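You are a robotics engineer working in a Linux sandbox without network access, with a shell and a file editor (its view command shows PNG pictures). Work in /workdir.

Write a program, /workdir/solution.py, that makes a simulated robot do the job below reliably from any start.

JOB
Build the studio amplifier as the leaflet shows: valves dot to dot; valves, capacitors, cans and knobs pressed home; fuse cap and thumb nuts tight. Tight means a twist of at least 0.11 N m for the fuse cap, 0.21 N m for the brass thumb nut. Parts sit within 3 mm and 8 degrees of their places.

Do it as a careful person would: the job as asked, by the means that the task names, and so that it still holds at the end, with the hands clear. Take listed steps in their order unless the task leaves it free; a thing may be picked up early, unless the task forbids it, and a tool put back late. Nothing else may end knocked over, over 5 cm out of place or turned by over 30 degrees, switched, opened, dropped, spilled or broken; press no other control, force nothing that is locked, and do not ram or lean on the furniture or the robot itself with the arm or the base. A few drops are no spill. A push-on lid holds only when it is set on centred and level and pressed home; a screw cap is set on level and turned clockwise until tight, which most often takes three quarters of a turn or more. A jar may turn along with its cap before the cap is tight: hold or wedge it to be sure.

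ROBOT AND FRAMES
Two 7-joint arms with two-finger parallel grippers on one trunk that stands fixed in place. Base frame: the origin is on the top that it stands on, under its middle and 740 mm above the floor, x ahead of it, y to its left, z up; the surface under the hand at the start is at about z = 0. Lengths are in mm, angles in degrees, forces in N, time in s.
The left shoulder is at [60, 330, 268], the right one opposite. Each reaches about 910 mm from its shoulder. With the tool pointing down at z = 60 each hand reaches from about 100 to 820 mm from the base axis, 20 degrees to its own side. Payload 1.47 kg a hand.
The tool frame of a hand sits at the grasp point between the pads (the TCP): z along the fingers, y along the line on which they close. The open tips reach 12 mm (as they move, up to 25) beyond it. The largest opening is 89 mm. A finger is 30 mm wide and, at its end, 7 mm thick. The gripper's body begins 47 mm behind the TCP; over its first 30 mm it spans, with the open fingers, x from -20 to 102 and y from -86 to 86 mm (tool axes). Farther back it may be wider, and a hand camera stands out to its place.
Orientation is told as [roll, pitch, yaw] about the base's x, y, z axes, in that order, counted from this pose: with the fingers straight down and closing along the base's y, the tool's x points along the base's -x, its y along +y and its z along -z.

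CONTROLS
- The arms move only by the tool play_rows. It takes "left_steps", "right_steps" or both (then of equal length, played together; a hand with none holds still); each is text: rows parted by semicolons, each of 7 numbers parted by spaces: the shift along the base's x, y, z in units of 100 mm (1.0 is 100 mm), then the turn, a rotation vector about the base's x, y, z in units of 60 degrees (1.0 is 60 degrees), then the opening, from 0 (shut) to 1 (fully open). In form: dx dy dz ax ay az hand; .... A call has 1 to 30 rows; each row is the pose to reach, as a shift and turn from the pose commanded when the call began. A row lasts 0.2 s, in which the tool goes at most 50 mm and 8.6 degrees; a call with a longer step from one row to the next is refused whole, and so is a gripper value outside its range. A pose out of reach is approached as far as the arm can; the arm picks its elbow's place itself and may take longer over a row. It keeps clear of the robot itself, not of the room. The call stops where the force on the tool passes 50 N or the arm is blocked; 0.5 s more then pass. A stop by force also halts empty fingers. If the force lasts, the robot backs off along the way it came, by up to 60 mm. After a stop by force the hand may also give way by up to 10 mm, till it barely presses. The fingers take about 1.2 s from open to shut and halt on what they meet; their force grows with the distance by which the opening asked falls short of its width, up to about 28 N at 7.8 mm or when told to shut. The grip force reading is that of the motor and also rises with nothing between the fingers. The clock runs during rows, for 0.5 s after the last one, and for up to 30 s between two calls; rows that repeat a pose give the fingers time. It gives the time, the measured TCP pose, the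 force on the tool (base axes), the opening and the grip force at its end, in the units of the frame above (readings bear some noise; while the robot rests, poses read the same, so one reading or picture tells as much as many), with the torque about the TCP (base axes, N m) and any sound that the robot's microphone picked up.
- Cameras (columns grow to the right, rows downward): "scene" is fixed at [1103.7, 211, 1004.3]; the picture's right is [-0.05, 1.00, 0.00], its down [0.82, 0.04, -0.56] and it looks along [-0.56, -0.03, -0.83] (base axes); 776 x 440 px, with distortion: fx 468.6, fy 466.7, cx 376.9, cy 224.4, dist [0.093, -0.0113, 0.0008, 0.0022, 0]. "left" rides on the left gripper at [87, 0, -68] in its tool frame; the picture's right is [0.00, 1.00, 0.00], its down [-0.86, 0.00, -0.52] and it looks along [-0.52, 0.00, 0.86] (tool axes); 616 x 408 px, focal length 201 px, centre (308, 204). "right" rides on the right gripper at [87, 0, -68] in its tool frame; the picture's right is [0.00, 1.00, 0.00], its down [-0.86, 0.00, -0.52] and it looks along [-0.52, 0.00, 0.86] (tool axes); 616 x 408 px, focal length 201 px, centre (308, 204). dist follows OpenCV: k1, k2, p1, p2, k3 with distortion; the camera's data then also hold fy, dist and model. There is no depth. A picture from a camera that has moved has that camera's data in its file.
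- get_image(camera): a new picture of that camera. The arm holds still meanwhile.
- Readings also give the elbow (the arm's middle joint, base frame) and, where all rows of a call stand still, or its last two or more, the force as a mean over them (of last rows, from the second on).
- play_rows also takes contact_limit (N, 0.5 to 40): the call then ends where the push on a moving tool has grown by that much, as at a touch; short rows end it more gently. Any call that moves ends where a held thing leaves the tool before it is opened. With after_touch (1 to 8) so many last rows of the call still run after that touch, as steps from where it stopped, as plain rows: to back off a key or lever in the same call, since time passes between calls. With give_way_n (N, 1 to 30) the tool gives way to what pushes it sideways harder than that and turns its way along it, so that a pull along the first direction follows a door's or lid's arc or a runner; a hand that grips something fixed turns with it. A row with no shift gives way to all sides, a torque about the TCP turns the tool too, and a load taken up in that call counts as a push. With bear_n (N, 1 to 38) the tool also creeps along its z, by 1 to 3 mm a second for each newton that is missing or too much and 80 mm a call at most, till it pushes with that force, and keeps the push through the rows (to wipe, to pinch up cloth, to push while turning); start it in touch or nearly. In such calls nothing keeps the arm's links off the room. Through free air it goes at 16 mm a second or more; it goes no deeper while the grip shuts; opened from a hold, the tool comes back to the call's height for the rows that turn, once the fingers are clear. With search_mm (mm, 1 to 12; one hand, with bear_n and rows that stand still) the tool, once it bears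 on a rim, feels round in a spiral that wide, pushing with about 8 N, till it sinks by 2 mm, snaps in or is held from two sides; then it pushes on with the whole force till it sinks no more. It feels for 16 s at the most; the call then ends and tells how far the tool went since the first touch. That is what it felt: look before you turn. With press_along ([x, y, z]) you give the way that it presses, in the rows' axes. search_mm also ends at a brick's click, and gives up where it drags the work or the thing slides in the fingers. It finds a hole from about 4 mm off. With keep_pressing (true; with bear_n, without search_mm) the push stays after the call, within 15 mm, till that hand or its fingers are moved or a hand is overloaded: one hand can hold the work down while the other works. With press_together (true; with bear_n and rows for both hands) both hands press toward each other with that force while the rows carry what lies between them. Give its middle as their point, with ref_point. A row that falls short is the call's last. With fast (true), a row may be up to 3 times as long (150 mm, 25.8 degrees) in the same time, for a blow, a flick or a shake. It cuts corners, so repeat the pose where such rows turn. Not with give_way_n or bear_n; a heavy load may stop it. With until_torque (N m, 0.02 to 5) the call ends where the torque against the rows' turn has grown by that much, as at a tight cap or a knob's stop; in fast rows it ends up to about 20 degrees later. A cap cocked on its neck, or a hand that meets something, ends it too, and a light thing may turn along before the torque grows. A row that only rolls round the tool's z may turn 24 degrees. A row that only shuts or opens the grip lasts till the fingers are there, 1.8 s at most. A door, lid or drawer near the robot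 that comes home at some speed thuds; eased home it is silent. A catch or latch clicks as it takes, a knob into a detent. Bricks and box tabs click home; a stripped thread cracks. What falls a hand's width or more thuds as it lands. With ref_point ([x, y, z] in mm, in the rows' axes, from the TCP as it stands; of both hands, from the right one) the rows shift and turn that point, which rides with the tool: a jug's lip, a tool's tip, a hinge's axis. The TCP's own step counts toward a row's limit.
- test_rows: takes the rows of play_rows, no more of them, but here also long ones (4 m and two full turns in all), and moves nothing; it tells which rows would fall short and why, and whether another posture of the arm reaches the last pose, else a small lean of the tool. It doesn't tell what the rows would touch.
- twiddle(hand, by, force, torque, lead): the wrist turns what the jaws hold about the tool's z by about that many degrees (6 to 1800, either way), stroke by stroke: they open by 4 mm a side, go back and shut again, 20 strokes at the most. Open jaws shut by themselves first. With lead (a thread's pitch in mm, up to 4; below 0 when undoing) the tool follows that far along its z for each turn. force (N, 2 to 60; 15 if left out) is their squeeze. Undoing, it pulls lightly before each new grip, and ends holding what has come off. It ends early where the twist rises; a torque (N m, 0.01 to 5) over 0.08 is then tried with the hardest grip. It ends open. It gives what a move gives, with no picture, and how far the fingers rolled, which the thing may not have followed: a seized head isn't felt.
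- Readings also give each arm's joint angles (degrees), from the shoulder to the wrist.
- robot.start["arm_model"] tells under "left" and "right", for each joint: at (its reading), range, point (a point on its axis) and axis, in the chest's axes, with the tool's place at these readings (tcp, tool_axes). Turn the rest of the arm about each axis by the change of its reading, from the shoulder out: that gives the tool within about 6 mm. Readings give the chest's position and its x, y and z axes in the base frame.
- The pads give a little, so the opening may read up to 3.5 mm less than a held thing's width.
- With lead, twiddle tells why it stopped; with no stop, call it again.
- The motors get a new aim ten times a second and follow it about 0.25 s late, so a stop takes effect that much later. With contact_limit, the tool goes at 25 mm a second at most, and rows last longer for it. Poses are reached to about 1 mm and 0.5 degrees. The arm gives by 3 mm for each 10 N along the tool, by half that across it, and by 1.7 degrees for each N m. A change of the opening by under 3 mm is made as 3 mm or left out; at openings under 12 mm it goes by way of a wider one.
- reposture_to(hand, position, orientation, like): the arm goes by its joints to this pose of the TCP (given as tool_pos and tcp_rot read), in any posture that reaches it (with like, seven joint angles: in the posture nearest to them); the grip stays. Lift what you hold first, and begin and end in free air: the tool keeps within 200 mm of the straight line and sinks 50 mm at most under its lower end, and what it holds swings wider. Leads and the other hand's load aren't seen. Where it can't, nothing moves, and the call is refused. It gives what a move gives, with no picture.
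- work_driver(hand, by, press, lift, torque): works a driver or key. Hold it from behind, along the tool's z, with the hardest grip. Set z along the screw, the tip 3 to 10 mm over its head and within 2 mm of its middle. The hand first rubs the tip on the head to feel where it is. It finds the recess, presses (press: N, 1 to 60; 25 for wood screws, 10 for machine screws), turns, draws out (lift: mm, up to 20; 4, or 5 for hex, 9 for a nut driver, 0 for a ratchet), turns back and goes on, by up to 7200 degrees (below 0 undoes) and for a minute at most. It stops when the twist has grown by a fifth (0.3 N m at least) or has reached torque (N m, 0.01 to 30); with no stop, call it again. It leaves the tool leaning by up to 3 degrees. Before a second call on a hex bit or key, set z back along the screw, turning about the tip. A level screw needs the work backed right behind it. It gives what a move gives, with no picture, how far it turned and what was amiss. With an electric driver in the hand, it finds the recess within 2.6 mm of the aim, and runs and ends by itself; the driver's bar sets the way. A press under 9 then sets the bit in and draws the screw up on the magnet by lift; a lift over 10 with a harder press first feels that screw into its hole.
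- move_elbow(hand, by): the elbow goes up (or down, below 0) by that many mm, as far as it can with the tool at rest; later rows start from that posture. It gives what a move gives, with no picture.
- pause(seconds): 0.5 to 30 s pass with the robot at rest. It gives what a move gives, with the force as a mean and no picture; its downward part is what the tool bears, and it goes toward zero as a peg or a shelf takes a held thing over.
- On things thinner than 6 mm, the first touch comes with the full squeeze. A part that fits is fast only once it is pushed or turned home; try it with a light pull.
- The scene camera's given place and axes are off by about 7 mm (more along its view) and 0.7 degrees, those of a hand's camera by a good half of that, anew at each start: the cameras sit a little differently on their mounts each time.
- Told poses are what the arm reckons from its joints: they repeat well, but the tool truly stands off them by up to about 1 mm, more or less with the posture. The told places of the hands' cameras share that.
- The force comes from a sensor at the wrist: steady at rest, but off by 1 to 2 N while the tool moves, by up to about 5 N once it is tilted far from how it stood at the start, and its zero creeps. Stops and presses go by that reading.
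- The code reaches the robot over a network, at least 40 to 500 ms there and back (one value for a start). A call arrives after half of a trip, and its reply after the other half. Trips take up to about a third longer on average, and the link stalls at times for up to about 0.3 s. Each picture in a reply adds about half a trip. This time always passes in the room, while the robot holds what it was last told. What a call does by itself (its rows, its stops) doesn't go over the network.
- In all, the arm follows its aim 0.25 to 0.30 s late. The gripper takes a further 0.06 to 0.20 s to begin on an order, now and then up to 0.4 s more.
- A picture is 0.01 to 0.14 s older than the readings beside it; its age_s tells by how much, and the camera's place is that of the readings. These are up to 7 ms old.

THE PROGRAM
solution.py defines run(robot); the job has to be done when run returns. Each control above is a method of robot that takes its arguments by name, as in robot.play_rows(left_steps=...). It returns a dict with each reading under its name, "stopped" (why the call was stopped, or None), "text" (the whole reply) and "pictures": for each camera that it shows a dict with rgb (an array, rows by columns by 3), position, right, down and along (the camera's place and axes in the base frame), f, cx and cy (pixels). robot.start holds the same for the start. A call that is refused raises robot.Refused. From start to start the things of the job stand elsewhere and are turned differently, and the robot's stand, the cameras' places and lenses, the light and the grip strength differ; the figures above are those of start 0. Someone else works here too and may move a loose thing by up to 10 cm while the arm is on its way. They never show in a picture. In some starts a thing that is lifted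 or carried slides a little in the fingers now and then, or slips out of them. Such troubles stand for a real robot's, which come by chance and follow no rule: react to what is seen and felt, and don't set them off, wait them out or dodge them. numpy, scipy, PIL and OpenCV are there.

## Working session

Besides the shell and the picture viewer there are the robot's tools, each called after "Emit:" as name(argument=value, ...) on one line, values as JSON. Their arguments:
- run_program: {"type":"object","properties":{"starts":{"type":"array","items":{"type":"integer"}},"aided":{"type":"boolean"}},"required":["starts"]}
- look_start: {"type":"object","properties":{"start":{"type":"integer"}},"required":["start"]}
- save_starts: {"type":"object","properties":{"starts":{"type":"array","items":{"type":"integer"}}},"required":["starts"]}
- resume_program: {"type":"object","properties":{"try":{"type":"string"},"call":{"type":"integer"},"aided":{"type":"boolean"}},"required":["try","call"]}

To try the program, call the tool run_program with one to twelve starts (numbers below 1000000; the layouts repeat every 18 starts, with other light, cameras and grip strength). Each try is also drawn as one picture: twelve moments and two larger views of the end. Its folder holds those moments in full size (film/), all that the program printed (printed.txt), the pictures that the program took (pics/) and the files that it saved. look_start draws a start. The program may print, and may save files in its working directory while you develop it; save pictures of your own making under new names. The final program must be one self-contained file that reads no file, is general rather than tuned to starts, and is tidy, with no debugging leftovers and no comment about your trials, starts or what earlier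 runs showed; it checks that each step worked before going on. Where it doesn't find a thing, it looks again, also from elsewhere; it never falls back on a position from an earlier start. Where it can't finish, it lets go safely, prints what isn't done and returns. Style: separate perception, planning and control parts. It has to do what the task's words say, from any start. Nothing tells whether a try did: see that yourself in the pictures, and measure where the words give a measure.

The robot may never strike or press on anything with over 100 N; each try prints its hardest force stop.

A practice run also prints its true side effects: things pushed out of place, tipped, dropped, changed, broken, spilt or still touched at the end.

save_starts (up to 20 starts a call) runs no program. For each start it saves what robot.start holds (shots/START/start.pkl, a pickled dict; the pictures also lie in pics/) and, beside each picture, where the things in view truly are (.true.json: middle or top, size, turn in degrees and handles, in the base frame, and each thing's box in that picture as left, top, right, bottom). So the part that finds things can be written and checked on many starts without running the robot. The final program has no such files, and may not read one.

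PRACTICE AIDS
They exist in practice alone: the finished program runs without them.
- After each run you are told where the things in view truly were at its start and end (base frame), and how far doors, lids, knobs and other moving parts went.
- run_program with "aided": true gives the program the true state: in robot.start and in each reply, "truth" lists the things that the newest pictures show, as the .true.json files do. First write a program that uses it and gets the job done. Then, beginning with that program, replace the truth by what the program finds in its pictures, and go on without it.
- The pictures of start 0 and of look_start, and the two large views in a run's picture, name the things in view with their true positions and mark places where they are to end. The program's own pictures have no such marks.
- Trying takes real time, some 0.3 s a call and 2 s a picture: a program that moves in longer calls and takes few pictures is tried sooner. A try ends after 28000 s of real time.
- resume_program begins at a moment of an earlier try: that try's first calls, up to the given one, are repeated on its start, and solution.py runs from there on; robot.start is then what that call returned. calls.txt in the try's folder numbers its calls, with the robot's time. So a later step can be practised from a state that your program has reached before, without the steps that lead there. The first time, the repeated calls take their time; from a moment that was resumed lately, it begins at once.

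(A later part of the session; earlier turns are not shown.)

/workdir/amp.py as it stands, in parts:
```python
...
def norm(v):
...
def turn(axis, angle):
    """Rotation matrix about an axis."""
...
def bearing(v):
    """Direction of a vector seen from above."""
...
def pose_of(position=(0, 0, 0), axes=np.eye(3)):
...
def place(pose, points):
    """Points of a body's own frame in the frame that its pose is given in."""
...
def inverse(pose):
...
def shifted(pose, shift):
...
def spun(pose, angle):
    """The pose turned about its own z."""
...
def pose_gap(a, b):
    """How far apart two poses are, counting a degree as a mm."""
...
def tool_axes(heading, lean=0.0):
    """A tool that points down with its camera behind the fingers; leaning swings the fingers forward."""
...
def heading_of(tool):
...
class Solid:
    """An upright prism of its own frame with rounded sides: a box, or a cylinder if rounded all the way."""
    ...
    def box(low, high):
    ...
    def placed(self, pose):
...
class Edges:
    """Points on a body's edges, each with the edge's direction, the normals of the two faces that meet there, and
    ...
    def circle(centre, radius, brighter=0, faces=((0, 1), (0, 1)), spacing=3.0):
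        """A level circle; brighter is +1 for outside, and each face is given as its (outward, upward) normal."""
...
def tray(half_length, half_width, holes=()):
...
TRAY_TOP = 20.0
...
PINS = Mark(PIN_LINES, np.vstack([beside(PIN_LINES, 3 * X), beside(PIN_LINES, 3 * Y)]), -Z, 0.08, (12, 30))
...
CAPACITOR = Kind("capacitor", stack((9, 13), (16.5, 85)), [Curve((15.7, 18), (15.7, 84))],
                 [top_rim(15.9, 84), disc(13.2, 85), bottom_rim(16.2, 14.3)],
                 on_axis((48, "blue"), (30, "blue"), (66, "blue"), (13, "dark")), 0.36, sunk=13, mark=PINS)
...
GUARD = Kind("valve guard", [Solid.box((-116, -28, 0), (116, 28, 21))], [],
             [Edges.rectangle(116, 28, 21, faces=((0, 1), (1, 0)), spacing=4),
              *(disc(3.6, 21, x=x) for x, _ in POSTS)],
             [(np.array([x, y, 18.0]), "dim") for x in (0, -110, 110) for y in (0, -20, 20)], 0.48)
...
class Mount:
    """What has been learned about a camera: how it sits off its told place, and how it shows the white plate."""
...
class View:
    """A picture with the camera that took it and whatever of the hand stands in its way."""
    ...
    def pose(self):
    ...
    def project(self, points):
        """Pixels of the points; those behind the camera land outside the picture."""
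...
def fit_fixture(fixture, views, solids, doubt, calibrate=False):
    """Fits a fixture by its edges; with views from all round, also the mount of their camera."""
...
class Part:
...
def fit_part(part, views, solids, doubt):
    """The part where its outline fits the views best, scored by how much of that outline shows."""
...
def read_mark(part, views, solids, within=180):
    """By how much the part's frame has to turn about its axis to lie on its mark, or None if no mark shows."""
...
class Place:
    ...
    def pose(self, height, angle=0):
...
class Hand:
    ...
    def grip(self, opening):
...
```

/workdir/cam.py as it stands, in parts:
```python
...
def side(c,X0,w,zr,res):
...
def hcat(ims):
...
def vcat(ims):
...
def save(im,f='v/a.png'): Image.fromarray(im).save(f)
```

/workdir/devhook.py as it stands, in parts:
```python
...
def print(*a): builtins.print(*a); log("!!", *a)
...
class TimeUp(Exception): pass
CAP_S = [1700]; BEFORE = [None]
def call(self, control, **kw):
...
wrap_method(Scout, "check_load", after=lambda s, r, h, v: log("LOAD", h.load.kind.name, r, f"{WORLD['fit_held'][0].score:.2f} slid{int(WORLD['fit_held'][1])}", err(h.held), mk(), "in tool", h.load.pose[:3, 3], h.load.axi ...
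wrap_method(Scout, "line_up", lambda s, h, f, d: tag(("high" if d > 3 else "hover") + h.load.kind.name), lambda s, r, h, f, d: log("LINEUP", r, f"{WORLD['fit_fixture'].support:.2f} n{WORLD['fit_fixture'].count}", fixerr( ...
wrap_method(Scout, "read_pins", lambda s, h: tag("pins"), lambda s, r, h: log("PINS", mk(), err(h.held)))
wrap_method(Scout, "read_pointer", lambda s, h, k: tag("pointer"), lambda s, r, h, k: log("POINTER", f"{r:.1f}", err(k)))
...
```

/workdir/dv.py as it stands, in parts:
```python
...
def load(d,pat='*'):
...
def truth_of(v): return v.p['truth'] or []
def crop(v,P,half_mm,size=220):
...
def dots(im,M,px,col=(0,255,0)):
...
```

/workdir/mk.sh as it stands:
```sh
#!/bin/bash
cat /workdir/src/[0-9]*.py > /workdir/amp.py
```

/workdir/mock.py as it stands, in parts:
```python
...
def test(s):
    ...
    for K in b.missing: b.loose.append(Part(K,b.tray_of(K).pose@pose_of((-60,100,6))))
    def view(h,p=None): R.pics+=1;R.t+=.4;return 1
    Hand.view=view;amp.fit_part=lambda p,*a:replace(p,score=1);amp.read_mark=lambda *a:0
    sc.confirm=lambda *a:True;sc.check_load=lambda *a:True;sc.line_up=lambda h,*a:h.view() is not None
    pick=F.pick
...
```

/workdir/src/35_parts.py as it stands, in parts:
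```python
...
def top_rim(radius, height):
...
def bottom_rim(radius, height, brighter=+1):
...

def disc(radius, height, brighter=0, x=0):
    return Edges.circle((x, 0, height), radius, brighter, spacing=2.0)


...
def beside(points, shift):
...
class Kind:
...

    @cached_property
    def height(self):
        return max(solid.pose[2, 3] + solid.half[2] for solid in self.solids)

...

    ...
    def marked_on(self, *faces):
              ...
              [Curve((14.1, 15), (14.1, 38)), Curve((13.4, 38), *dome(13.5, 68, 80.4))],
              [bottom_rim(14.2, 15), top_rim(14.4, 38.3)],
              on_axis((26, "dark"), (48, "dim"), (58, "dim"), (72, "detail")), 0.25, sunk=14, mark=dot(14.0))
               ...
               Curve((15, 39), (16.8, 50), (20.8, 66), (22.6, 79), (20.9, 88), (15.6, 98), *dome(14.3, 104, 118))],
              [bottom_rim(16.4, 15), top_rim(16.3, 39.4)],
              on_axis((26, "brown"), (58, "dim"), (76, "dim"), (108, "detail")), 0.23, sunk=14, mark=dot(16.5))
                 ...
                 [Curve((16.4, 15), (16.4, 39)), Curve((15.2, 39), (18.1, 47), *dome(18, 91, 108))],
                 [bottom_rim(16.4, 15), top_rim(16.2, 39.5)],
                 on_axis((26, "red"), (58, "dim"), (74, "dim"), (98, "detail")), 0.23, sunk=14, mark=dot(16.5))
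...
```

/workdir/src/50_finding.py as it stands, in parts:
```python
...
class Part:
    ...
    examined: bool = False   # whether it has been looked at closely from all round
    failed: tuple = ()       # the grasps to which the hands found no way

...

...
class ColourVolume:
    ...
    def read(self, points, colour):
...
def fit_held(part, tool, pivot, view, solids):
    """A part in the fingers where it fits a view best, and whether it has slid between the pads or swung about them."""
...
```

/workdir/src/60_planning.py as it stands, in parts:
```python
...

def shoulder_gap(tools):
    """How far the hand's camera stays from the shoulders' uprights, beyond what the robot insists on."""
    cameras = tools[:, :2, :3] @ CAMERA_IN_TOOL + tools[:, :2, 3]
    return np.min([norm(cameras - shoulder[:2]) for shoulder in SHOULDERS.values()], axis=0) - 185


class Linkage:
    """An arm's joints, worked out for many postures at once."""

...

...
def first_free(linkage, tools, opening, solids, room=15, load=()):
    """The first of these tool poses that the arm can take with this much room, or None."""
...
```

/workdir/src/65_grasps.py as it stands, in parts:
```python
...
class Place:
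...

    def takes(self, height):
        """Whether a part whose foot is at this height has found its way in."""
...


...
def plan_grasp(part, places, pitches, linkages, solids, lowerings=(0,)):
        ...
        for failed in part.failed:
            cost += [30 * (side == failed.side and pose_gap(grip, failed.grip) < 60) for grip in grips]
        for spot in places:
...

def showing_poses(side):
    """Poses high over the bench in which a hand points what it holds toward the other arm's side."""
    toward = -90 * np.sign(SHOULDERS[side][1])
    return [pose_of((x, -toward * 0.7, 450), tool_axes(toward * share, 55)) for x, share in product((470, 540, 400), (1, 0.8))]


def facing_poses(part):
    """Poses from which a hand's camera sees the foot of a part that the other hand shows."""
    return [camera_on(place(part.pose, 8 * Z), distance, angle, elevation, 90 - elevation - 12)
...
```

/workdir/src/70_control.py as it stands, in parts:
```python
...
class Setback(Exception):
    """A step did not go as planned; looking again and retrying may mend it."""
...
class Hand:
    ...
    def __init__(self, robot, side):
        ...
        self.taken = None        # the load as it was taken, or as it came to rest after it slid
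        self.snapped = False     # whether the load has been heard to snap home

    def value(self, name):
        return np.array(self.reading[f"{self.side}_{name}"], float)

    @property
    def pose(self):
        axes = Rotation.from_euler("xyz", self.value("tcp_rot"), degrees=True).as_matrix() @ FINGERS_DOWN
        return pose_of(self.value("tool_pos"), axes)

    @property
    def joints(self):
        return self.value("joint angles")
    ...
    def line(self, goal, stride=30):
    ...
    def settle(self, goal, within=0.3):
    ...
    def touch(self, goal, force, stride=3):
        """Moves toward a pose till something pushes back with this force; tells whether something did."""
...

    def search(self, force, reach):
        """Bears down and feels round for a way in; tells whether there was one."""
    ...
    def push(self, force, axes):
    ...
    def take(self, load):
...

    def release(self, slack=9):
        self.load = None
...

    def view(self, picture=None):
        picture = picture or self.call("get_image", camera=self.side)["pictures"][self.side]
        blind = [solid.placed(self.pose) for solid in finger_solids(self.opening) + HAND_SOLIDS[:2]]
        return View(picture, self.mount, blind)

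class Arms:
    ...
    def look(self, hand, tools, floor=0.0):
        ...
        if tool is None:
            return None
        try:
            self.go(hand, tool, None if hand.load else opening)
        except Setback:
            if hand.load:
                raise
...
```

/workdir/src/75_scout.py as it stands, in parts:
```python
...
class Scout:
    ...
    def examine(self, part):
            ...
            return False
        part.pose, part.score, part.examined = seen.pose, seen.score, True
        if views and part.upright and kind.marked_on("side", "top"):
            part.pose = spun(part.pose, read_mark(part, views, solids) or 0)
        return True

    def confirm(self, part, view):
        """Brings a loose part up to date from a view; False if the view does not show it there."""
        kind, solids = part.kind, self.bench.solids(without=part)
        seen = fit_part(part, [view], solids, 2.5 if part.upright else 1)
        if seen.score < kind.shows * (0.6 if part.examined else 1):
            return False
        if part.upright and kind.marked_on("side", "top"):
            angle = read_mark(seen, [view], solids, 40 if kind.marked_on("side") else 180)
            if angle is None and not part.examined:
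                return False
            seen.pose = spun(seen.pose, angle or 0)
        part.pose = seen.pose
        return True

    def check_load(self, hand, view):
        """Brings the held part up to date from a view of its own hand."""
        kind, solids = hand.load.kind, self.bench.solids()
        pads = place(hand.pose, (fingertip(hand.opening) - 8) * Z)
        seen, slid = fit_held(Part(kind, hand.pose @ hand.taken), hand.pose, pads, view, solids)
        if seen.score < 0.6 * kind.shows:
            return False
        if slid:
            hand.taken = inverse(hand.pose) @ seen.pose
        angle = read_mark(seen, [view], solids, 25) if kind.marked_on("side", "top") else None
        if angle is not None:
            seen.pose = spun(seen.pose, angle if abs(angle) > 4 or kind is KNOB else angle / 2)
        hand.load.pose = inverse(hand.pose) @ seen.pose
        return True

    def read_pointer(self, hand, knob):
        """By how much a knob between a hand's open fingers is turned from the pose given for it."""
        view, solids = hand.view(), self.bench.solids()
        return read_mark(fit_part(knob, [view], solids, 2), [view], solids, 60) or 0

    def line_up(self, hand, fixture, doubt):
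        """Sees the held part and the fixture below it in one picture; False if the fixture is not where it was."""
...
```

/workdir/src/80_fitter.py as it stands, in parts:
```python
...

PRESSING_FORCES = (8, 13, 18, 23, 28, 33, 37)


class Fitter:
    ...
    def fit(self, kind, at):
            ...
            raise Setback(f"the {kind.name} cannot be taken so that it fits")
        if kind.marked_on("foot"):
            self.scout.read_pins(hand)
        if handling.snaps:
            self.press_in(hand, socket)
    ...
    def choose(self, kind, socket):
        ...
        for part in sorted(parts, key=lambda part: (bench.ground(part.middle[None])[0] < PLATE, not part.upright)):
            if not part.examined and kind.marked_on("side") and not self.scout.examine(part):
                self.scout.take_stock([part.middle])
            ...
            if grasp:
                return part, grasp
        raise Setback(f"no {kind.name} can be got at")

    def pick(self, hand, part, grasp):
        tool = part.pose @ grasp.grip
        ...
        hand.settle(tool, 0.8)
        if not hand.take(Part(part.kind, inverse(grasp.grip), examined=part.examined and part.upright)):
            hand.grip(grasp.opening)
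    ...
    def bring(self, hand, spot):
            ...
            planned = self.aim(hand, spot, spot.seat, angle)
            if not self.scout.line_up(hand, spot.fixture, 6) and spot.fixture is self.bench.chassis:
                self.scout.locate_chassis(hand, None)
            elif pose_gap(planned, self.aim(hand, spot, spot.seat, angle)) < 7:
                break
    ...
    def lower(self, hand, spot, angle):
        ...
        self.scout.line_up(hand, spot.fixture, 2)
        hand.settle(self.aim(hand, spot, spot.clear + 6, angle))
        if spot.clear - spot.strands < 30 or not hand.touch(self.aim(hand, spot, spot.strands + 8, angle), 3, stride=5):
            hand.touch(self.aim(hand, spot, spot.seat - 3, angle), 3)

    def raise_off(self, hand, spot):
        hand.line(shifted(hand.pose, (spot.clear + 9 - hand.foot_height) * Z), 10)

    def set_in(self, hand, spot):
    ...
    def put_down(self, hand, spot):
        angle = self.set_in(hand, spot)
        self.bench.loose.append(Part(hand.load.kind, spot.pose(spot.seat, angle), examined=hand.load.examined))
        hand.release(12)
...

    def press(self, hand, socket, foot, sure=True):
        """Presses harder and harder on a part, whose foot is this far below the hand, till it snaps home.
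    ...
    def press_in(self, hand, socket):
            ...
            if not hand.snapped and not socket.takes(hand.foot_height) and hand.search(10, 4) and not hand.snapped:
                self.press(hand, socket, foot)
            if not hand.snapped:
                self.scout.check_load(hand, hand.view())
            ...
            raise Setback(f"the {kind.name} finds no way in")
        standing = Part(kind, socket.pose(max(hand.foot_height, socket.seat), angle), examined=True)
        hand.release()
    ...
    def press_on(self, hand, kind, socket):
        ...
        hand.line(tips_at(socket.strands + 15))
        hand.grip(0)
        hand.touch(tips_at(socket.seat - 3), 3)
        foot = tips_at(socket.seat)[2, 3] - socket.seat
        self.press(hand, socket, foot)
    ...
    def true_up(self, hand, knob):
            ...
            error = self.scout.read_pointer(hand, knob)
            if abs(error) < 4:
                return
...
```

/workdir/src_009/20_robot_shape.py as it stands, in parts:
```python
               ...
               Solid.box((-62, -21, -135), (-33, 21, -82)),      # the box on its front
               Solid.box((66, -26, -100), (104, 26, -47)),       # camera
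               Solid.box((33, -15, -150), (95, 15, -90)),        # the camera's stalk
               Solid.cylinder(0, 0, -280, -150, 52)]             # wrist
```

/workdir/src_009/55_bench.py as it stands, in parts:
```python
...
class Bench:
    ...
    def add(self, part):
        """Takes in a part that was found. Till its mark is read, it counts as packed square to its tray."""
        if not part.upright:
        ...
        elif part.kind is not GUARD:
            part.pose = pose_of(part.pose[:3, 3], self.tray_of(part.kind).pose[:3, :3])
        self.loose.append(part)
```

```bash
cd /workdir; export OMP_NUM_THREADS=1 OPENBLAS_NUM_THREADS=1; cat > t.py <<'E'
from dv import *
ims=[]
E=[]
for d in sorted(glob.glob('runs/010_start5*')+glob.glob('runs/010_start6[012]')+glob.glob('runs/009_*')):
    V=load(d,'*')
    for i,v in enumerate(V):
        if 'pins' not in v.name or not v.p.get('held') or i+1>=len(V) or 'highcap' not in V[i+1].name: continue
        n=V[i+1];P=v.p['held'][0][1]
        t=min([t for t in truth_of(n) if t['name']=='can capacitor'],key=lambda t:norm(np.array(t['centre'])-n.tool[:3,3]))
        part=Part(CAPACITOR,P);a=read_mark(part,[v],[],90)
        if a is None: print('none');continue
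        err=(bearing(n.p['load'][1][:3,0])-t['yaw']+90)%180-90   # after the reading
        f=fit_part(part,[v],[],3);b=read_mark(f,[v],[],90)
        E.append((err,err+b-a));print(d[-2:],f'{a:.1f} err{err:.1f} prefit {err+b-a:.1f} score{f.score:.2f}',(f.pose[:3,3]-P[:3,3]))
        if len(ims)<10:
            Q=spun(f.pose,b);im,M=crop(v,place(Q,8*Z),24,240);ims.append(dots(im,M,v.project(place(Q,PINS.light))))
E=np.array(E);print(E.mean(0),E.std(0),abs(E).max(0))
save(vcat([hcat(ims[:5]),hcat(ims[5:10])]))
E
python3 t.py; grep -h "^LINEUP" runs/010_start5[4579]/log.txt | awk '{print $4}' | tr -d n | sort -n | awk '{a[NR]=$1} END{for(i=1;i<=24;i++)printf "%s ",a[i]; print "median",a[int(NR/2)]}'
```

```text
37 -2.3 err0.9 prefit -0.4 score0.32 [-0.62  2.06 -0.19]
37 83.6 err1.0 prefit -5.0 score0.31 [-0.13  2.08  1.22]
39 1.3 err1.1 prefit -0.9 score0.31 [-0.79  3.75  2.16]
39 86.0 err4.0 prefit 5.8 score0.32 [-1.31  2.67  1.41]
45 0.5 err-0.2 prefit -0.2 score0.34 [0.48 0.42 0.34]
45 5.2 err4.1 prefit 4.1 score0.35 [-0.13  0.26  0.45]
45 -20.2 err0.7 prefit 0.1 score0.36 [ 0.13 -1.06 -0.04]
54 3.2 err3.2 prefit 3.6 score0.47 [ 0.63 -0.14  0.18]
54 -0.9 err-1.9 prefit -1.7 score0.33 [ 0.16  0.08 -1.3 ]
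55 0.3 err0.1 prefit -0.6 score0.29 [-0.01  1.91  0.22]
55 84.0 err0.9 prefit 0.6 score0.30 [-0.42  0.75  0.88]
56 0.4 err0.5 prefit 0.2 score0.37 [-0.57  2.89  1.68]
56 -0.5 err-2.4 prefit -2.6 score0.31 [ 0.04  0.89 -0.18]
56 -0.3 err2.2 prefit 2.6 score0.34 [ 1.01  0.22 -0.66]
57 2.5 err2.7 prefit 2.2 score0.31 [-0.56  0.23  0.71]
57 -2.4 err0.1 prefit -0.0 score0.31 [0.48 0.25 0.68]
57 -90.1 err7.0 prefit 5.4 score0.29 [-0.27 -0.84 -2.79]
58 1.5 err1.5 prefit 1.4 score0.48 [-1.07 -0.26 -0.78]
58 79.5 err2.1 prefit 1.7 score0.32 [0.65 0.96 0.93]
59 1.6 err2.1 prefit 1.7 score0.31 [0.57 0.95 1.21]
59 -88.0 err0.9 prefit 1.0 score0.32 [1.76 1.82 0.32]
60 2.6 err1.9 prefit 2.1 score0.33 [-0.76 -0.38 -0.29]
60 1.1 err1.2 prefit 0.8 score0.34 [-1.62  0.07 -1.32]
61 1.6 err1.4 prefit 1.3 score0.35 [1.88 1.69 0.43]
61 83.7 err2.1 prefit 1.7 score0.34 [1.65 2.71 0.62]
62 -0.5 err-0.6 prefit 0.5 score0.32 [ 1.42  0.06 -1.16]
62 0.4 err1.7 prefit 2.3 score0.29 [ 0.82  0.6  -2.  ]
[1.42 1.02] [1.83 2.25] [7.04 5.78]
0 0 0 0 0 14 32 33 34 34 34 37 39 49 51 70 75 76 77 77 77 133 138 140 median 358
```

```bash
cd /workdir; rm -rf src_010; cp -r src src_010; cat > ed.py <<'E'
import sys
def sub(f,a,b,n=1):
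    p='/workdir/src/'+f;s=open(p).read()
    assert s.count(a)==n,(f,a[:60],s.count(a))
    open(p,'w').write(s.replace(a,b))
def between(f,a,b,new):
    p='/workdir/src/'+f;s=open(p).read()
    assert s.count(a)==1,(f,a,s.count(a));i=s.index(a);j=s.index(b,i+1) if b else len(s)
    open(p,'w').write(s[:i]+new+s[j:])
E
cat > t.py <<'E'
from ed import *
sub('20_robot_shape.py','''               Solid.box((66, -26, -100), (104, 26, -47)),       # camera
''','''               Solid.box((20, -38, -90), (66, 38, -47)),         # the camera's bracket
               Solid.box((66, -26, -100), (104, 26, -47)),       # camera
''')
# kinds
sub('35_parts.py','''def disc(radius''','''def waist(radius, height):
    return Edges.circle((0, 0, height), radius, faces=((1, 0), (1, 0)), spacing=2.5)


def disc(radius''')
sub('35_parts.py','[bottom_rim(14.2, 15), top_rim(14.4, 38.3)]','[bottom_rim(14.2, 15), top_rim(14.4, 38.3), waist(12.8, 41.2), disc(9.8, 69.5), disc(11.8, 75)]')
sub('35_parts.py','[bottom_rim(16.4, 15), top_rim(16.3, 39.4)]','[bottom_rim(16.4, 15), top_rim(16.3, 39.4), waist(15, 42.5), disc(12, 97.8), disc(12.8, 111.8)]')
sub('35_parts.py','[bottom_rim(16.4, 15), top_rim(16.2, 39.5)]','[bottom_rim(16.4, 15), top_rim(16.2, 39.5), waist(15.5, 41), disc(12, 90.8), disc(15.5, 101)]')
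sub('35_parts.py','''    @cached_property
    def surround''','''    @property
    def keyed(self):
        """Whether its socket takes it only the right way round."""
        return self.marked_on("side", "foot")

    @cached_property
    def surround''')
sub('50_finding.py','''    failed: tuple''','''    oriented: bool = False   # whether it is known which way round it is
    failed: tuple''')
sub('55_bench.py','''        """Takes in a part that was found. Till its mark is read, it counts as packed square to its tray."""''',
'''        """Takes in a part that was found. Till its mark is read, it counts as packed square to its tray;
        a capacitor that stands in its hole is taken to be so."""''')
sub('55_bench.py','''self.tray_of(part.kind).pose[:3, :3])
''','''self.tray_of(part.kind).pose[:3, :3])
            part.oriented = part.kind is CAPACITOR and 0 < part.pose[2, 3] < TRAY_TOP - 5
''')
# planning
between('60_planning.py','def shoulder_gap','class Linkage','''def shoulder_gap(tools):
    """How far the hand's camera and the wrist stay from the shoulders' uprights, beyond what the robot insists on."""
    points = [tools[:, :2, :3] @ point + tools[:, :2, 3] for point in (CAMERA_IN_TOOL, -200 * Z)]
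    return np.min([norm(point - shoulder[:2]) for point in points for shoulder in SHOULDERS.values()], axis=0) - 188


''')
sub('65_grasps.py','''            cost += [30 * (side == failed.side and pose_gap(grip, failed.grip) < 60) for grip in grips]''',
'''            cost[[side == failed.side and pose_gap(grip, failed.grip) < 45 for grip in grips]] = np.inf''')
sub('65_grasps.py','''    def takes(self, height):''','''    def beside(self, shift):
        return replace(self, at=self.at + (shift @ self.fixture.pose[:3, :3])[:2])

    def takes(self, height):''')
sub('65_grasps.py','''def showing_poses(side):
    """Poses high over the bench in which a hand points what it holds toward the other arm's side."""
    toward = -90 * np.sign(SHOULDERS[side][1])
    return [pose_of((x, -toward * 0.7, 450), tool_axes(toward * share, 55)) for x, share in product((470, 540, 400), (1, 0.8))]
''','''def showing_poses(side, roll):
    """Poses high over the bench in which a hand points what it holds toward the other arm's side."""
    toward = -90 * np.sign(SHOULDERS[side][1])
    return [spun(pose_of((x, -toward * 0.7, 450), tool_axes(toward * share, 55)), roll)
            for x, share in product((470, 540, 400), (1, 0.8))]
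''')
sub('65_grasps.py','''sees the foot of a part that the other hand shows''','''sees the foot and the upper side of a part that the other hand shows''')
# control
sub('70_control.py','''        self.snapped = False     # whether the load has been heard to snap home
''','''        self.snapped = False     # whether the load has been heard to snap home
        self.idle_twist = 0.0    # what the wrist reads while the load hangs free
''')
sub('70_control.py','''    @property
    def held(self):''','''    @property
    def twist(self):
        """The torque on the tool about the vertical."""
        return self.value("wrist_torque")[2] - self.idle_twist

    @property
    def held(self):''')
sub('70_control.py','''        blind = [solid.placed(self.pose) for solid in finger_solids(self.opening) + HAND_SOLIDS[:2]]
''','''        blind = [solid.placed(self.pose) for solid in finger_solids(self.opening) + HAND_SOLIDS[:2] + self.cargo]
''')
sub('70_control.py','''    def view(self, picture=None):''','''    def view(self, picture=None):
        """A view of the hand's camera, which is blind behind the fingers and what they hold."""''')
between('75_scout.py','        part.pose, part.score, part.examined = seen.pose','    def read_pointer','''        part.pose, part.score, part.examined = seen.pose, seen.score, True
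        if views and part.upright and kind.marked_on("side", "top"):
            angle = read_mark(part, views, solids)
            part.pose, part.oriented = spun(part.pose, angle or 0), angle is not None
        return True

    def confirm(self, part, view):
        """Brings a loose part up to date from a view; False if the view does not show it as it was."""
        kind, solids = part.kind, self.bench.solids(without=part)
        seen = fit_part(part, [view], solids, 2.5 if part.upright else 1)
        if seen.score < kind.shows * (0.6 if part.examined else 1):
            return False
        if part.upright and kind.marked_on("side", "top"):
            angle = read_mark(seen, [view], solids, 40 if kind.keyed and part.oriented else 180)
            if angle is not None and part.oriented and abs(angle) > 14:
                return False
            if angle is not None and not part.oriented:
                seen.pose, part.oriented = spun(seen.pose, angle), True
        part.pose = seen.pose
        return True

    def check_load(self, hand, view):
        """Brings the held part up to date from a view of its own hand."""
        load, view, solids = hand.load, view.showing(len(hand.cargo)), self.bench.solids()
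        pads = place(hand.pose, (fingertip(hand.opening) - 8) * Z)
        seen, slid = fit_held(Part(load.kind, hand.pose @ hand.taken), hand.pose, pads, view, solids)
        if seen.score < 0.6 * load.kind.shows:
            return False
        load.pose = inverse(hand.pose) @ seen.pose
        if slid:
            hand.taken = load.pose
        if load.kind.marked_on("side", "top"):
            angle = read_mark(seen, [view], solids, 25 if load.oriented else 180)
            if angle is not None and (abs(angle) > 7 or not load.oriented):
                hand.reorient(angle)
            elif angle is not None and load.kind.keyed:
                load.pose = spun(load.pose, angle / 2)
        return True

''')
between('75_scout.py','    def line_up',None,'''    def line_up(self, hand, fixture, doubt, sidestep=0):
        """Sees the held part and the fixture below it, stepping aside to look past a large part.
        False if the fixture does not show where it was."""
        tool, views = hand.pose, [hand.view()]
        self.check_load(hand, views[0])
        if sidestep:
            views += filter(None, [self.arms.look(hand, [shifted(tool, way * sidestep * tool[:3, 1])]) for way in (1, -1)])
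            self.arms.go(hand, tool)
        fit = fit_fixture(fixture, views, self.bench.solids(), doubt)
        found = fit.support > 0.35 and fit.count > 60
        if found:
            fixture.pose = fit.pose
        return found

    def read_key(self, hand):
        """Shows the held part to the other hand's camera, side after side, till it is known which way round it is."""
        arms, other = self.arms, self.arms.other(hand)
        for roll in (0, 100, -100):
            tool = first_free(hand.linkage, showing_poses(hand.side, roll), hand.opening, arms.obstacles(hand), load=hand.cargo)
            if tool is not None:
                arms.go(hand, tool)
                view = arms.look(other, facing_poses(hand.held))
                arms.park(other)
                angle = read_mark(hand.held, [view], []) if view else None
                if angle is not None:
                    return hand.reorient(angle)

''')
sub('70_control.py','''    def release(self''','''    def reorient(self, angle):
        """Takes note that the load is turned by this much about its axis from what was thought."""
        self.load.pose, self.taken, self.load.oriented = spun(self.load.pose, angle), spun(self.taken, angle), True

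    def release(self''')
E
python3 t.py; grep -n "blind" src/*.py
```

```text
src/40_views.py:18:    def __init__(self, picture, mount, blind=()):
src/40_views.py:26:        self.told, self.mount, self.blind = pose_of(picture["position"], axes), mount, list(blind)
src/40_views.py:46:        unhidden = free_range([*self.blind, *solids], self.eye, points) > norm(points - self.eye) - 1.5
src/40_views.py:54:        depths = free_range([*self.blind, *solids], self.eye, place(self.pose, rays)) / norm(rays)
src/70_control.py:215:        """A view of the hand's camera, which is blind behind the fingers and what they hold."""
src/70_control.py:217:        blind = [solid.placed(self.pose) for solid in finger_solids(self.opening) + HAND_SOLIDS[:2] + self.cargo]
src/70_control.py:218:        return View(picture, self.mount, blind)
```

```bash
cd /workdir; cat > t.py <<'E'
from ed import *
sub('70_control.py','''        """A view of the hand's camera, which is blind behind the fingers and what they hold."""
''','')
sub('70_control.py',' + HAND_SOLIDS[:2] + self.cargo]',' + HAND_SOLIDS[:2]]')
sub('70_control.py','''            return None
        return hand.view()
''','''            return None
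        view = hand.view()
        view.blind += hand.held.solids if hand.load else []
        return view
''')
sub('75_scout.py','''        load, view, solids = hand.load, view.showing(len(hand.cargo)), self.bench.solids()''','''        load, solids = hand.load, self.bench.solids()''')
sub('75_scout.py','''        self.check_load(hand, views[0])
''','''        self.check_load(hand, views[0])
        views[0].blind += hand.held.solids
''')
sub('75_scout.py','''            if angle is not None and part.oriented and abs(angle) > 14:
                return False
            if angle is not None and not part.oriented:
''','''            if angle is not None and (abs(angle) > 14 or not part.oriented):
''')
sub('75_scout.py','False if the view does not show it as it was.','False if the view does not show it there.')
sub('70_control.py','''    def search(self''','''    def tare(self):
        self.idle_twist = self.value("wrist_torque")[2]

    def search(self''')
f='80_fitter.py'
sub(f,'''PRESSING_FORCES = (8, 13, 18, 23, 28, 33, 37)
''','''TRIAL_FORCE, FULL_FORCE = 18, 37
PECKS = [(0, 0, 0), (2.5, 0, 0), (-2.5, 0, 0), (0, 0, 7), (0, 0, -7),      # ahead, aside and turned
         (1.2, 2.2, 0), (-1.2, -2.2, 0), (1.2, -2.2, 0), (-1.2, 2.2, 0)]
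''')
sub(f,'''        if kind.marked_on("foot"):
            self.scout.read_pins(hand)
''','''        if kind.keyed and not hand.load.oriented:
            self.scout.read_key(hand)
''')
sub(f,'''kind.marked_on("side") and not self.scout.examine(part)''','''kind.marked_on("side", "top") and not self.scout.examine(part)''')
sub(f,'''                return part, grasp
        raise''','''                return part, grasp
        for part in parts:
            part.failed = ()
        raise''')
sub(f,'''        if not hand.take(Part(part.kind, inverse(grasp.grip), examined=part.examined and part.upright)):''',
'''        if not hand.take(replace(part, pose=inverse(grasp.grip), examined=part.examined and part.upright, failed=())):''')
sub(f,'''            if not self.scout.line_up(hand, spot.fixture, 6) and spot.fixture is self.bench.chassis:
                self.scout.locate_chassis(hand, None)
''','''            found = self.scout.line_up(hand, spot.fixture, 6, sidestep=58 * (hand.load.kind is GUARD))
            if not found and spot.fixture is self.bench.chassis:
                self.scout.locate_chassis(hand, spot.fixture.pose)
''')
sub(f,'''        hand.settle(self.aim(hand, spot, spot.clear + 6, angle))
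''','''        hand.settle(self.aim(hand, spot, spot.clear + 6, angle))
        hand.tare()
''')
sub(f,'''        hand.line(shifted(hand.pose, (spot.clear + 9 - hand.foot_height) * Z), 10)
''','''        """Lifts the held part off its place; tells whether it came away freely."""
        return not hand.touch(shifted(hand.pose, (spot.clear + 9 - hand.foot_height) * Z), 10, stride=5)
''')
sub(f,'''Part(hand.load.kind, spot.pose(spot.seat, angle), examined=hand.load.examined))''','''replace(hand.load, pose=spot.pose(spot.seat, angle)))''')
between(f,'    def press(self','        standing = Part','''    def press(self, hand, socket, foot):
        """Presses harder and harder on a part whose foot is this far below the hand, turning it the way its key urges.
        The full force is used only once the part sinks; tells whether it did."""
        axes, start, force, sunk = hand.pose[:3, :3], hand.pose[2, 3], 3, False
        for _ in range(14):
            force = min(force + 5, FULL_FORCE if sunk else TRIAL_FORCE)
            hand.push(force, axes)
            height = hand.pose[2, 3] - foot
            sunk = sunk or start - hand.pose[2, 3] > 3.5 or socket.takes(height)
            stalled = force == (FULL_FORCE if sunk else TRIAL_FORCE) and abs(hand.twist) < (0.15 if sunk else 0.06)
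            if hand.snapped or stalled or height < socket.seat - 4:
                break
            axes = turn(Z, np.clip((3.5 if sunk else 10) * hand.twist, -1.3, 1.3)) @ axes
        hand.push(2, axes)
        return sunk

    def press_in(self, hand, socket):
        """Presses the held part home, trying a little to the side or turned if it finds no way in."""
        kind, angle = hand.load.kind, self.bring(hand, socket)
        for ahead, aside, turned in PECKS:
            self.lower(hand, socket.beside(turn(Z, heading_of(hand.pose)) @ (ahead, aside, 0)), angle + turned * kind.keyed)
            sunk = hand.snapped or self.press(hand, socket, hand.pose[2, 3] - hand.foot_height)
            if sunk and not hand.snapped:
                self.scout.check_load(hand, hand.view())
            if hand.snapped or sunk and socket.takes(hand.foot_height - 2) or not self.raise_off(hand, socket):
                break
        else:
            hand.load.examined = hand.load.oriented = False
            raise Setback(f"the {kind.name} finds no way in")
''')
sub(f,'if abs(error) < 4:','if abs(error) < 5.5:')
E
python3 t.py; ./mk.sh; sed -i 's/"read_pins", lambda s, h: tag("pins")/"read_key", lambda s, h: tag("pins")/; s/lambda s, h, f, d: tag/lambda s, h, f, d, **k: tag/; s/lambda s, r, h, f, d: log/lambda s, r, h, f, d, **k: log/; s/CAP_S = \[1700\]/CAP_S = [2600]/' devhook.py; cat lay.py; export OMP_NUM_THREADS=1 OPENBLAS_NUM_THREADS=1; sed -i 's/sc.line_up=lambda h,\*a:/sc.line_up=lambda h,*a,**k:/' mock.py; (python3 mock.py 0 1 2 3 4 5 6 7 8 > o1.txt 2>&1 & python3 mock.py 9 10 11 12 13 14 15 16 17 > o2.txt 2>&1; wait); cat o1.txt o2.txt | cut -c1-220
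```

```text
from dv import *
def layout(s):
    "bench of a layout from the truth files"
    T={}
    for c in ['scene','left','right']:
        for t in json.load(open(f'shots/{s}/pics/000_{c}.true.json'))['things']: T[(t['name'],tuple(t['centre']))]=t
    tr=list(T.values());b=Bench();st=pickle.load(open(f'shots/{s}/start.pkl','rb'))
    ch=[t for t in tr if 'chassis' in t['name']][0];b.chassis=CHASSIS.at(upright_pose(ch))
    cap=[t for t in tr if t['name']=='fuse cap'][0];R=turn(Z,cap['yaw']);ST=pose_of(np.array(cap['centre'])*(1,1,0)-R@(90,-110,0),R)
    holed=[t for t in tr if t['name'] in('output valve','can capacitor') and t['tilt']<3 and 3<t['foot_top_z'][0]<10]
    cp=min([t for t in holed if 'capac' in t['name']],key=lambda t:t['centre'][0]);R=turn(Z,cp['yaw'])
    b.trays={VALVE_TRAY:VALVE_TRAY.at(pose_of(np.array(cp['centre'])*(1,1,0)-R@(-40,0,0),R)),SMALL_TRAY:SMALL_TRAY.at(ST)}
    for t in with_nuts(tr):
        K=KINDS.get(t['name'])
        if not K: continue
        if t['tilt']<3: b.loose.append(Part(K,upright_pose(t)))
        else:
            v=[View(st['pictures'][c],Mount()) for c in('scene','right')];ways=[]
            for yaw in range(0,360,8) if t['tilt']<80 else (t['yaw']-90,t['yaw']+90):
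                R=turn(Z,yaw)@turn(Y,t['tilt']);ways.append(Part(K,pose_of(np.array(t['centre'])-R@(0,0,K.height/2),R)))
            known={(4,RECTIFIER):140,(12,RECTIFIER):140,(9,CAPACITOR):25,(13,CAPACITOR):-143,(16,DRIVER):40}.get((s,K))
            b.add(max(ways,key=lambda p:p.axis@spokes(known) if known else fit_part(p,v,b.solids(),2.5).score*(not p.overlaps(b.solids()))))
    L={s:Linkage(st['arm_model'][s],np.array(st['chest position'])) for s in('left','right')}
    return b,L,st
STEPS_=[(KNOB,a) for a in SHAFTS]+[(FUSE,FUSE_HOLDER),(CAP,FUSE_HOLDER)]+[(CAPACITOR,a) for a in CAPACITOR_SOCKETS]+[(DRIVER,a) for a in DRIVER_SOCKETS]+[(CAN,a) for a in DRIVER_SOCKETS]+[(RECTIFIER,RECTIFIER_SOCKET),(OUTPUT,OUTPUT_SOCKETS[1]),(OUTPUT,OUTPUT_SOCKETS[0]),(GUARD,(0,0))]+[(NUT,a) for a in POSTS]
if __name__=='__main__':
  for s in map(int,sys.argv[1:]):
    b,L,st=layout(s);o=[];t0=time.time()
    for K,at in STEPS_:
        c=[p for p in b.loose if p.kind is K]
        if not c: o.append(K.name[:3]+'?');continue
        p=max(c,key=lambda p:p.upright);H=HANDLING[K];sides=['right','left'] if K in STOCK[VALVE_TRAY] else ['left','right'];LL={k:L[k] for k in sides}
        for tries in range(3):
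            t1=time.time();sock=socket_for(K,at,b);sol=b.obstacles(p)
            g=plan_move(p,sock,b,LL)
            if not g: o.append(f'{K.name[:3]} FAIL{p.middle.round()}{p.axis}');break
            pitch=angle_between(g.grip[:3,2],-Z);odd=g.side!=sides[0] or pitch>21 or g.cost>8 or g.place is not sock or time.time()-t1>3
            if odd:o.append(f"{K.name[:3]}{'' if g.place is sock else '>'+str(g.place.at)} {g.side[0]} s{heading_of(g.grip):.0f} p{pitch:.0f} c{g.cost:.0f} o{g.opening-K.width:.0f} b{bearing(p.axis):.0f}"+(f" {time.time()-t1:.0f}s" if time.time()-t1>3 else ''))
            if g.place is sock: break
            p.pose=g.place.pose(g.place.seat)
        b.loose.remove(p);b.fitted.append(Part(K,pose_of((*at,{GUARD:150,NUT:171,CAP:68,FUSE:52}.get(K,H.seat)))))
        if K in(CAP,NUT) and s in(0,16): o.append(str(np.array(plan_strokes(L['left'],(sock.pose(H.seat-5)@grip_on(K,0,0))[:3,3],K.width+9,[q for q in b.obstacles() if norm(q.pose[:3,3]-b.assembly[-1].solids[0].pose[:3,3])>1]))))
    print(s,f'{time.time()-t0:.0f}s',' | '.join(o),flush=True)
Traceback (most recent call last):
  File "/workdir/mock.py", line 61, in <module>
    for s in map(int,sys.argv[1:]): test(s)
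                                    ~~~~^^^
  File "/workdir/mock.py", line 50, in test
    h=arms.use(side);n=[len(sc.look_round(h,place(b.chassis.pose,PLATE*Z),300,50*b.chassis.pose[:3,0]))]
                            ~~~~~~~~~~~~~^^^^^^^^^^^^^^^^^^^^^^^^^^^^^^^^^^^^^^^^^^^^^^^^^^^^^^^^^^^^^
  File "/workdir/amp.py", line 1760, in look_round
    views = [self.arms.look(hand, overviews(centre + aside * spread, away + heading, distance + further), TALLEST_LOOSE)
             ~~~~~~~~~~~~~~^^^^^^^^^^^^^^^^^^^^^^^^^^^^^^^^^^^^^^^^^^^^^^^^^^^^^^^^^^^^^^^^^^^^^^^^^^^^^^^^^^^^^^^^^^^^^
  File "/workdir/amp.py", line 1739, in look
    view.blind += hand.held.solids if hand.load else []
    ^^^^^^^^^^
AttributeError: 'int' object has no attribute 'blind'
Traceback (most recent call last):
  File "/workdir/mock.py", line 61, in <module>
    for s in map(int,sys.argv[1:]): test(s)
                                    ~~~~^^^
  File "/workdir/mock.py", line 50, in test
    h=arms.use(side);n=[len(sc.look_round(h,place(b.chassis.pose,PLATE*Z),300,50*b.chassis.pose[:3,0]))]
                            ~~~~~~~~~~~~~^^^^^^^^^^^^^^^^^^^^^^^^^^^^^^^^^^^^^^^^^^^^^^^^^^^^^^^^^^^^^
  File "/workdir/amp.py", line 1760, in look_round
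    views = [self.arms.look(hand, overviews(centre + aside * spread, away + heading, distance + further), TALLEST_LOOSE)
             ~~~~~~~~~~~~~~^^^^^^^^^^^^^^^^^^^^^^^^^^^^^^^^^^^^^^^^^^^^^^^^^^^^^^^^^^^^^^^^^^^^^^^^^^^^^^^^^^^^^^^^^^^^^
  File "/workdir/amp.py", line 1739, in look
    view.blind += hand.held.solids if hand.load else []
    ^^^^^^^^^^
AttributeError: 'int' object has no attribute 'blind'
```

```bash
cd /workdir; cat > t.py <<'E'
from ed import *
f='80_fitter.py'
sub(f,'def press(self, hand, socket, foot):','def press(self, hand, socket, foot, sunk=False):')
sub(f,'axes, start, force, sunk = hand.pose[:3, :3], hand.pose[2, 3], 3, False','axes, start, force = hand.pose[:3, :3], hand.pose[2, 3], 3')
sub(f,'''        hand.grip(0)
        hand.touch(tips_at''','''        hand.grip(0)
        hand.tare()
        hand.touch(tips_at''')
sub(f,'''        self.press(hand, socket, foot)
''','''        self.press(hand, socket, foot, sunk=True)
''')
E
python3 t.py; ./mk.sh; sed -i 's/R.t+=.4;return 1/R.t+=.4;return type("V",(),dict(blind=[]))()/' mock.py; export OMP_NUM_THREADS=1 OPENBLAS_NUM_THREADS=1; (python3 mock.py 0 1 2 3 4 5 6 7 8 > o1.txt 2>&1 & python3 mock.py 9 10 11 12 13 14 15 16 17 > o2.txt 2>&1; wait); cat o1.txt o2.txt | cut -c1-220
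```

```text
0 t1115 calls488 pics103 short0 [5, 5] [5, 5] knoR1 knoR2 knoR2 [60, 270] capR2 driR1 shiR1 recR2 outR1 outR1 valR1 [290, 290] [270, 270]
1 t1102 calls487 pics103 short0 [5, 5] [5, 5] knoR1 knoR1 knoR3 [60, 270] capR1 capR1 driR1 shiR1 recR3 outR1 [300, 290] [260, 260]
2 t1030 calls458 pics97 short0 [5, 5] [5, 5] knoR2 knoR2 knoR2 [10, 270] capR1 capR1 shiR1 shiR1 recR2 outR1 [290, 290] [270, 270]
3 t1140 calls495 pics109 short0 [5, 5] [5, 5] knoR2 knoR1 knoR3 [10, 270] capR2 driR1 shiR1 recR4 outR1 [300, 290] [280, 280]
4 t701 calls272 pics85 short0 [5, 5] [5, 5] knoR1 knoR1 knoR2 [10, 270] capR2 capR2 driR1 driR2 shiR1 rectifier valve: no rectifier valve can be got at
5 t1114 calls488 pics106 short0 [5, 5] [5, 5] knoR1 knoR2 knoR1 [10, 270] capR1 capR3 driR1 driR1 recR2 [290, 290] [280, 290]
6 t1137 calls502 pics106 short1 [5, 5] [5, 5] knoR1 knoR2 knoR2 [10, 270] capR1 capR1 driR3 shiR1 recR3 outR1 valR1 [300, 300] [300, 290]
7 t1152 calls504 pics106 short0 [5, 5] [5, 5] knoR1 knoR2 knoR2 [10, 270] capR3 driR3 shiR1 recR2 outR1 [300, 300] [300, 290]
8 t1095 calls484 pics103 short1 [5, 5] [5, 5] knoR1 knoR2 knoR3 [60, 270] capR1 driR1 driR1 recR1 outR1 [300, 300] [300, 280]
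9 t1178 calls502 pics109 short0 [5, 5] [5, 5] knoR1 knoR2 knoR2 [60, 270] capR7 driR1 driR1 shiR1 recR2 outR1 valR1 [300, 300] [270, 270]
10 t1111 calls492 pics106 short0 [5, 5] [5, 5] knoR1 knoR2 knoR2 [10, 270] capR2 driR1 shiR1 recR2 outR2 [290, 290] [290, 280]
11 t1071 calls468 pics100 short0 [5, 5] [5, 5] knoR2 knoR2 knoR2 [10, 270] capR1 capR1 driR2 driR1 shiR1 recR3 outR2 [300, 300] [270, 270]
12 t696 calls266 pics81 short0 [5, 5] [5, 5] knoR1 knoR2 knoR2 [60, 270] capR1 driR3 driR1 shiR2 rectifier valve: no rectifier valve can be got at
13 t1238 calls535 pics117 short0 [5, 5] [5, 5] knoR1 knoR1 knoR3 [10, 270] capR4 driR3 driR1 shiR1 recR1 outR1 [290, 290] [270, 270]
14 t1048 calls472 pics97 short0 [5, 5] [5, 5] knoR1 knoR1 knoR3 [10, 270] capR1 capR1 shiR1 shiR1 recR2 outR1 outR1 [290, 290] [270, 280] thuR1
15 t1054 calls460 pics97 short0 [5, 5] [5, 5] knoR1 knoR2 knoR2 [10, 270] capR1 capR1 driR2 driR1 shiR1 recR4 outR2 [300, 300] [280, 290]
16 t1127 calls490 pics103 short0 [5, 5] [5, 5] knoR1 knoR1 knoR3 [80, 240] capR2 capR1 driR1 driR2 shiR1 shiR1 recR2 outR1 outR1 [300, 300] [270, 270] thuR1
17 t1104 calls475 pics103 short0 [5, 5] [5, 5] knoR1 knoR2 knoR2 [60, 270] capR1 capR2 driR1 driR1 shiR1 recR1 outR1 [300, 300] [290, 280]
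```

```bash
cd /workdir; grep -A14 -m1 "^STEP rectifier" runs/010_start58/log.txt | cut -c1-330; grep "rectifier" runs/009_start48/log.txt runs/009_start40/log.txt | grep -v pic | head -20 | cut -c1-200; export OMP_NUM_THREADS=1; cat > t.py <<'E'
from dv import *
ims=[]
for s in (4,12):
    st=pickle.load(open(f'shots/{s}/start.pkl','rb'))
    v=View(st['pictures']['scene'],Mount());t=[t for t in json.load(open(f'shots/{s}/pics/000_scene.true.json'))['things'] if 'rectifier' in t['name']];print(t)
    ims.append(crop(v,(200,50,0),330,560)[0])
save(hcat(ims))
E
python3 t.py
```

```text
STEP rectifier valve (-62, 0) cpu46
GRASP rectifier valve right spin10 pitch70 cost15.7 open50 (36, -108)
  #451 t818 l play15 fast p[530.2 289.9 419.2] h-191.5 l0.5 F[-0.4  1.5  0.3] T[-0.19, -0.05, 0.01] w51.6 q[-7  2 12 84  0 95 -7]
  #452 t820 l play8 fast p[488.9 585.7 419.4] h-47.9 l0.2 F[-0.7  0.7  0. ] T[-0.1, -0.11, 0.0] w51.6 q[-22   8 -10  76   2  97 100]
  #453 t821 l play2 fast p[470.5 620.4 419.5] h-29.9 l0.2 F[-0.6  0.8  0.5] T[-0.12, -0.09, 0.0] w51.6 q[-24   9 -14  74   2  97 113]
  #454 t828 r play30 fast p[ 82.1  99.6 247. ] h-222.3 l22.3 F[-0.4 -0.2 -0.8] T[-0.02, -0.06, 0.06] w49.6 q[ 59  11  36 101 -12  92 138]
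  #455 t829 r play4 fast p[ 82.2  99.  165.1] h-222.3 l22.3 F[-0.4 -0.1 -0.5] T[-0.02, -0.05, 0.05] w49.6 q[ 59  15  35 110 -15  80 141] ['right hand out of reach, approached as far as the arm can: row 2 (row 2: the arm would meet the other arm; short by 4.0 mm and 0.0 degrees)']
  #456 t831 r play7 fast p[ 82.2  99.2 399.3] h-222.2 l22.1 F[-0.5 -0.1 -0.8] T[-0.03, -0.09, 0.05] w49.6 q[ 63  14  36  72 -14 118 136]
  #457 t832 r repo1  p[ 81.6  99.5 400.3] h-222.2 l22.0 F[ 0.   0.1 -0.5] T[-0.04, -0.01, 0.02] w49.6 q[ 90  12   2  72  -8 116 130]
  #458 t835 r play10 fast p[ 81.9  99.  161.9] h-222.8 l22.4 F[-0.5 -0.1 -0.7] T[-0.03, -0.08, 0.07] w49.6 q[ 87  13   4 110  -9  78 136] ['right hand out of reach, approached as far as the arm can: row 8 (row 8: the arm would meet the other arm; short by 23.0 mm and 0.0 degrees)']
!! Setback: the arm falls short.
RECOVER
  #459 t836 r play5  p[ 92.6 109.8 245.8] h-222.8 l22.2 F[-0.3 -0.1 -1. ] T[-0.04, -0.06, 0.03] w49.6
STOCK () []
STEP rectifier valve (-62, 0) cpu50
runs/009_start48/log.txt:FOUND rectifier valve 0.31 [82.9 65.2 18.4] [-0.7  0.7  0. ]
runs/009_start48/log.txt:EXAMINE rectifier valve True 0.45 e[ 0.7 -1.2 -0.4] yaw89.6 tilt89.7/90 mark -
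runs/009_start48/log.txt:STEP rectifier valve (-62, 0) cpu33
runs/009_start48/log.txt:GRASP rectifier valve right spin-170 pitch70 cost20.4 open43 (75, -100)
runs/009_start48/log.txt:CONFIRM rectifier valve True 0.33 e[ 0.4 -1.5 -0.8] yaw90.0 tilt89.3/90 mark -
runs/009_start48/log.txt:LOAD rectifier valve True 0.39 e[0.1 0.5 0. ] yaw79.6 tilt1.8/1 mark None in tool [-70.4  -0.   40.9] [ 54.1   0.1 -17.9]
runs/009_start48/log.txt:LOAD rectifier valve True 0.39 e[-0.6  0.2  1.1] yaw79.8 tilt0.5/1 mark None in tool [-70.8   0.   40.4] [ 54.2   0.2 -17.5]
runs/009_start48/log.txt:EXAMINE rectifier valve True 0.57 e[-0.2 -0.9 -0.5] yaw-1.0 tilt0.0/0 mark -80.4
runs/009_start48/log.txt:GRASP rectifier valve right spin-210 pitch0 cost5.4 open50 socket
runs/009_start48/log.txt:CONFIRM rectifier valve True 0.49 e[-0.3 -1.2 -0.5] yaw-1.0 tilt0.0/0 mark None
runs/009_start48/log.txt:LOAD rectifier valve True 0.40 e[-0.  -0.7 -0.4] yaw1.1 tilt0.5/1 mark 2.3 in tool [-0.1  1.2 82.6] [ -0.3  -0.2 -57. ]
runs/009_start48/log.txt:LOAD rectifier valve True 0.36 e[ 0.1 -0.8 -0.2] yaw0.2 tilt0.6/0 mark -0.6 in tool [ 0.   0.5 82.8] [ -0.8   0.1 -57. ]
runs/009_start40/log.txt:FOUND rectifier valve 0.31 [90.4 68.8 18.6] [-0.7  0.7  0. ]
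runs/009_start40/log.txt:EXAMINE rectifier valve True 0.43 e[0.3 0.1 0.4] yaw89.9 tilt89.5/90 mark -
[{'name': 'rectifier valve', 'centre': [90.0, 69.0, 18.0], 'size': [36.0, 36.0, 107.0], 'yaw': 47.0, 'tilt': 90, 'foot_top_z': [-6.0, 42.0], 'box': [328, 130, 363, 161]}]
[{'name': 'rectifier valve', 'centre': [82.0, 66.0, 18.0], 'size': [36.0, 36.0, 107.0], 'yaw': 45.0, 'tilt': 90, 'foot_top_z': [-4.0, 40.0], 'box': [197, 217, 220, 248]}]
```

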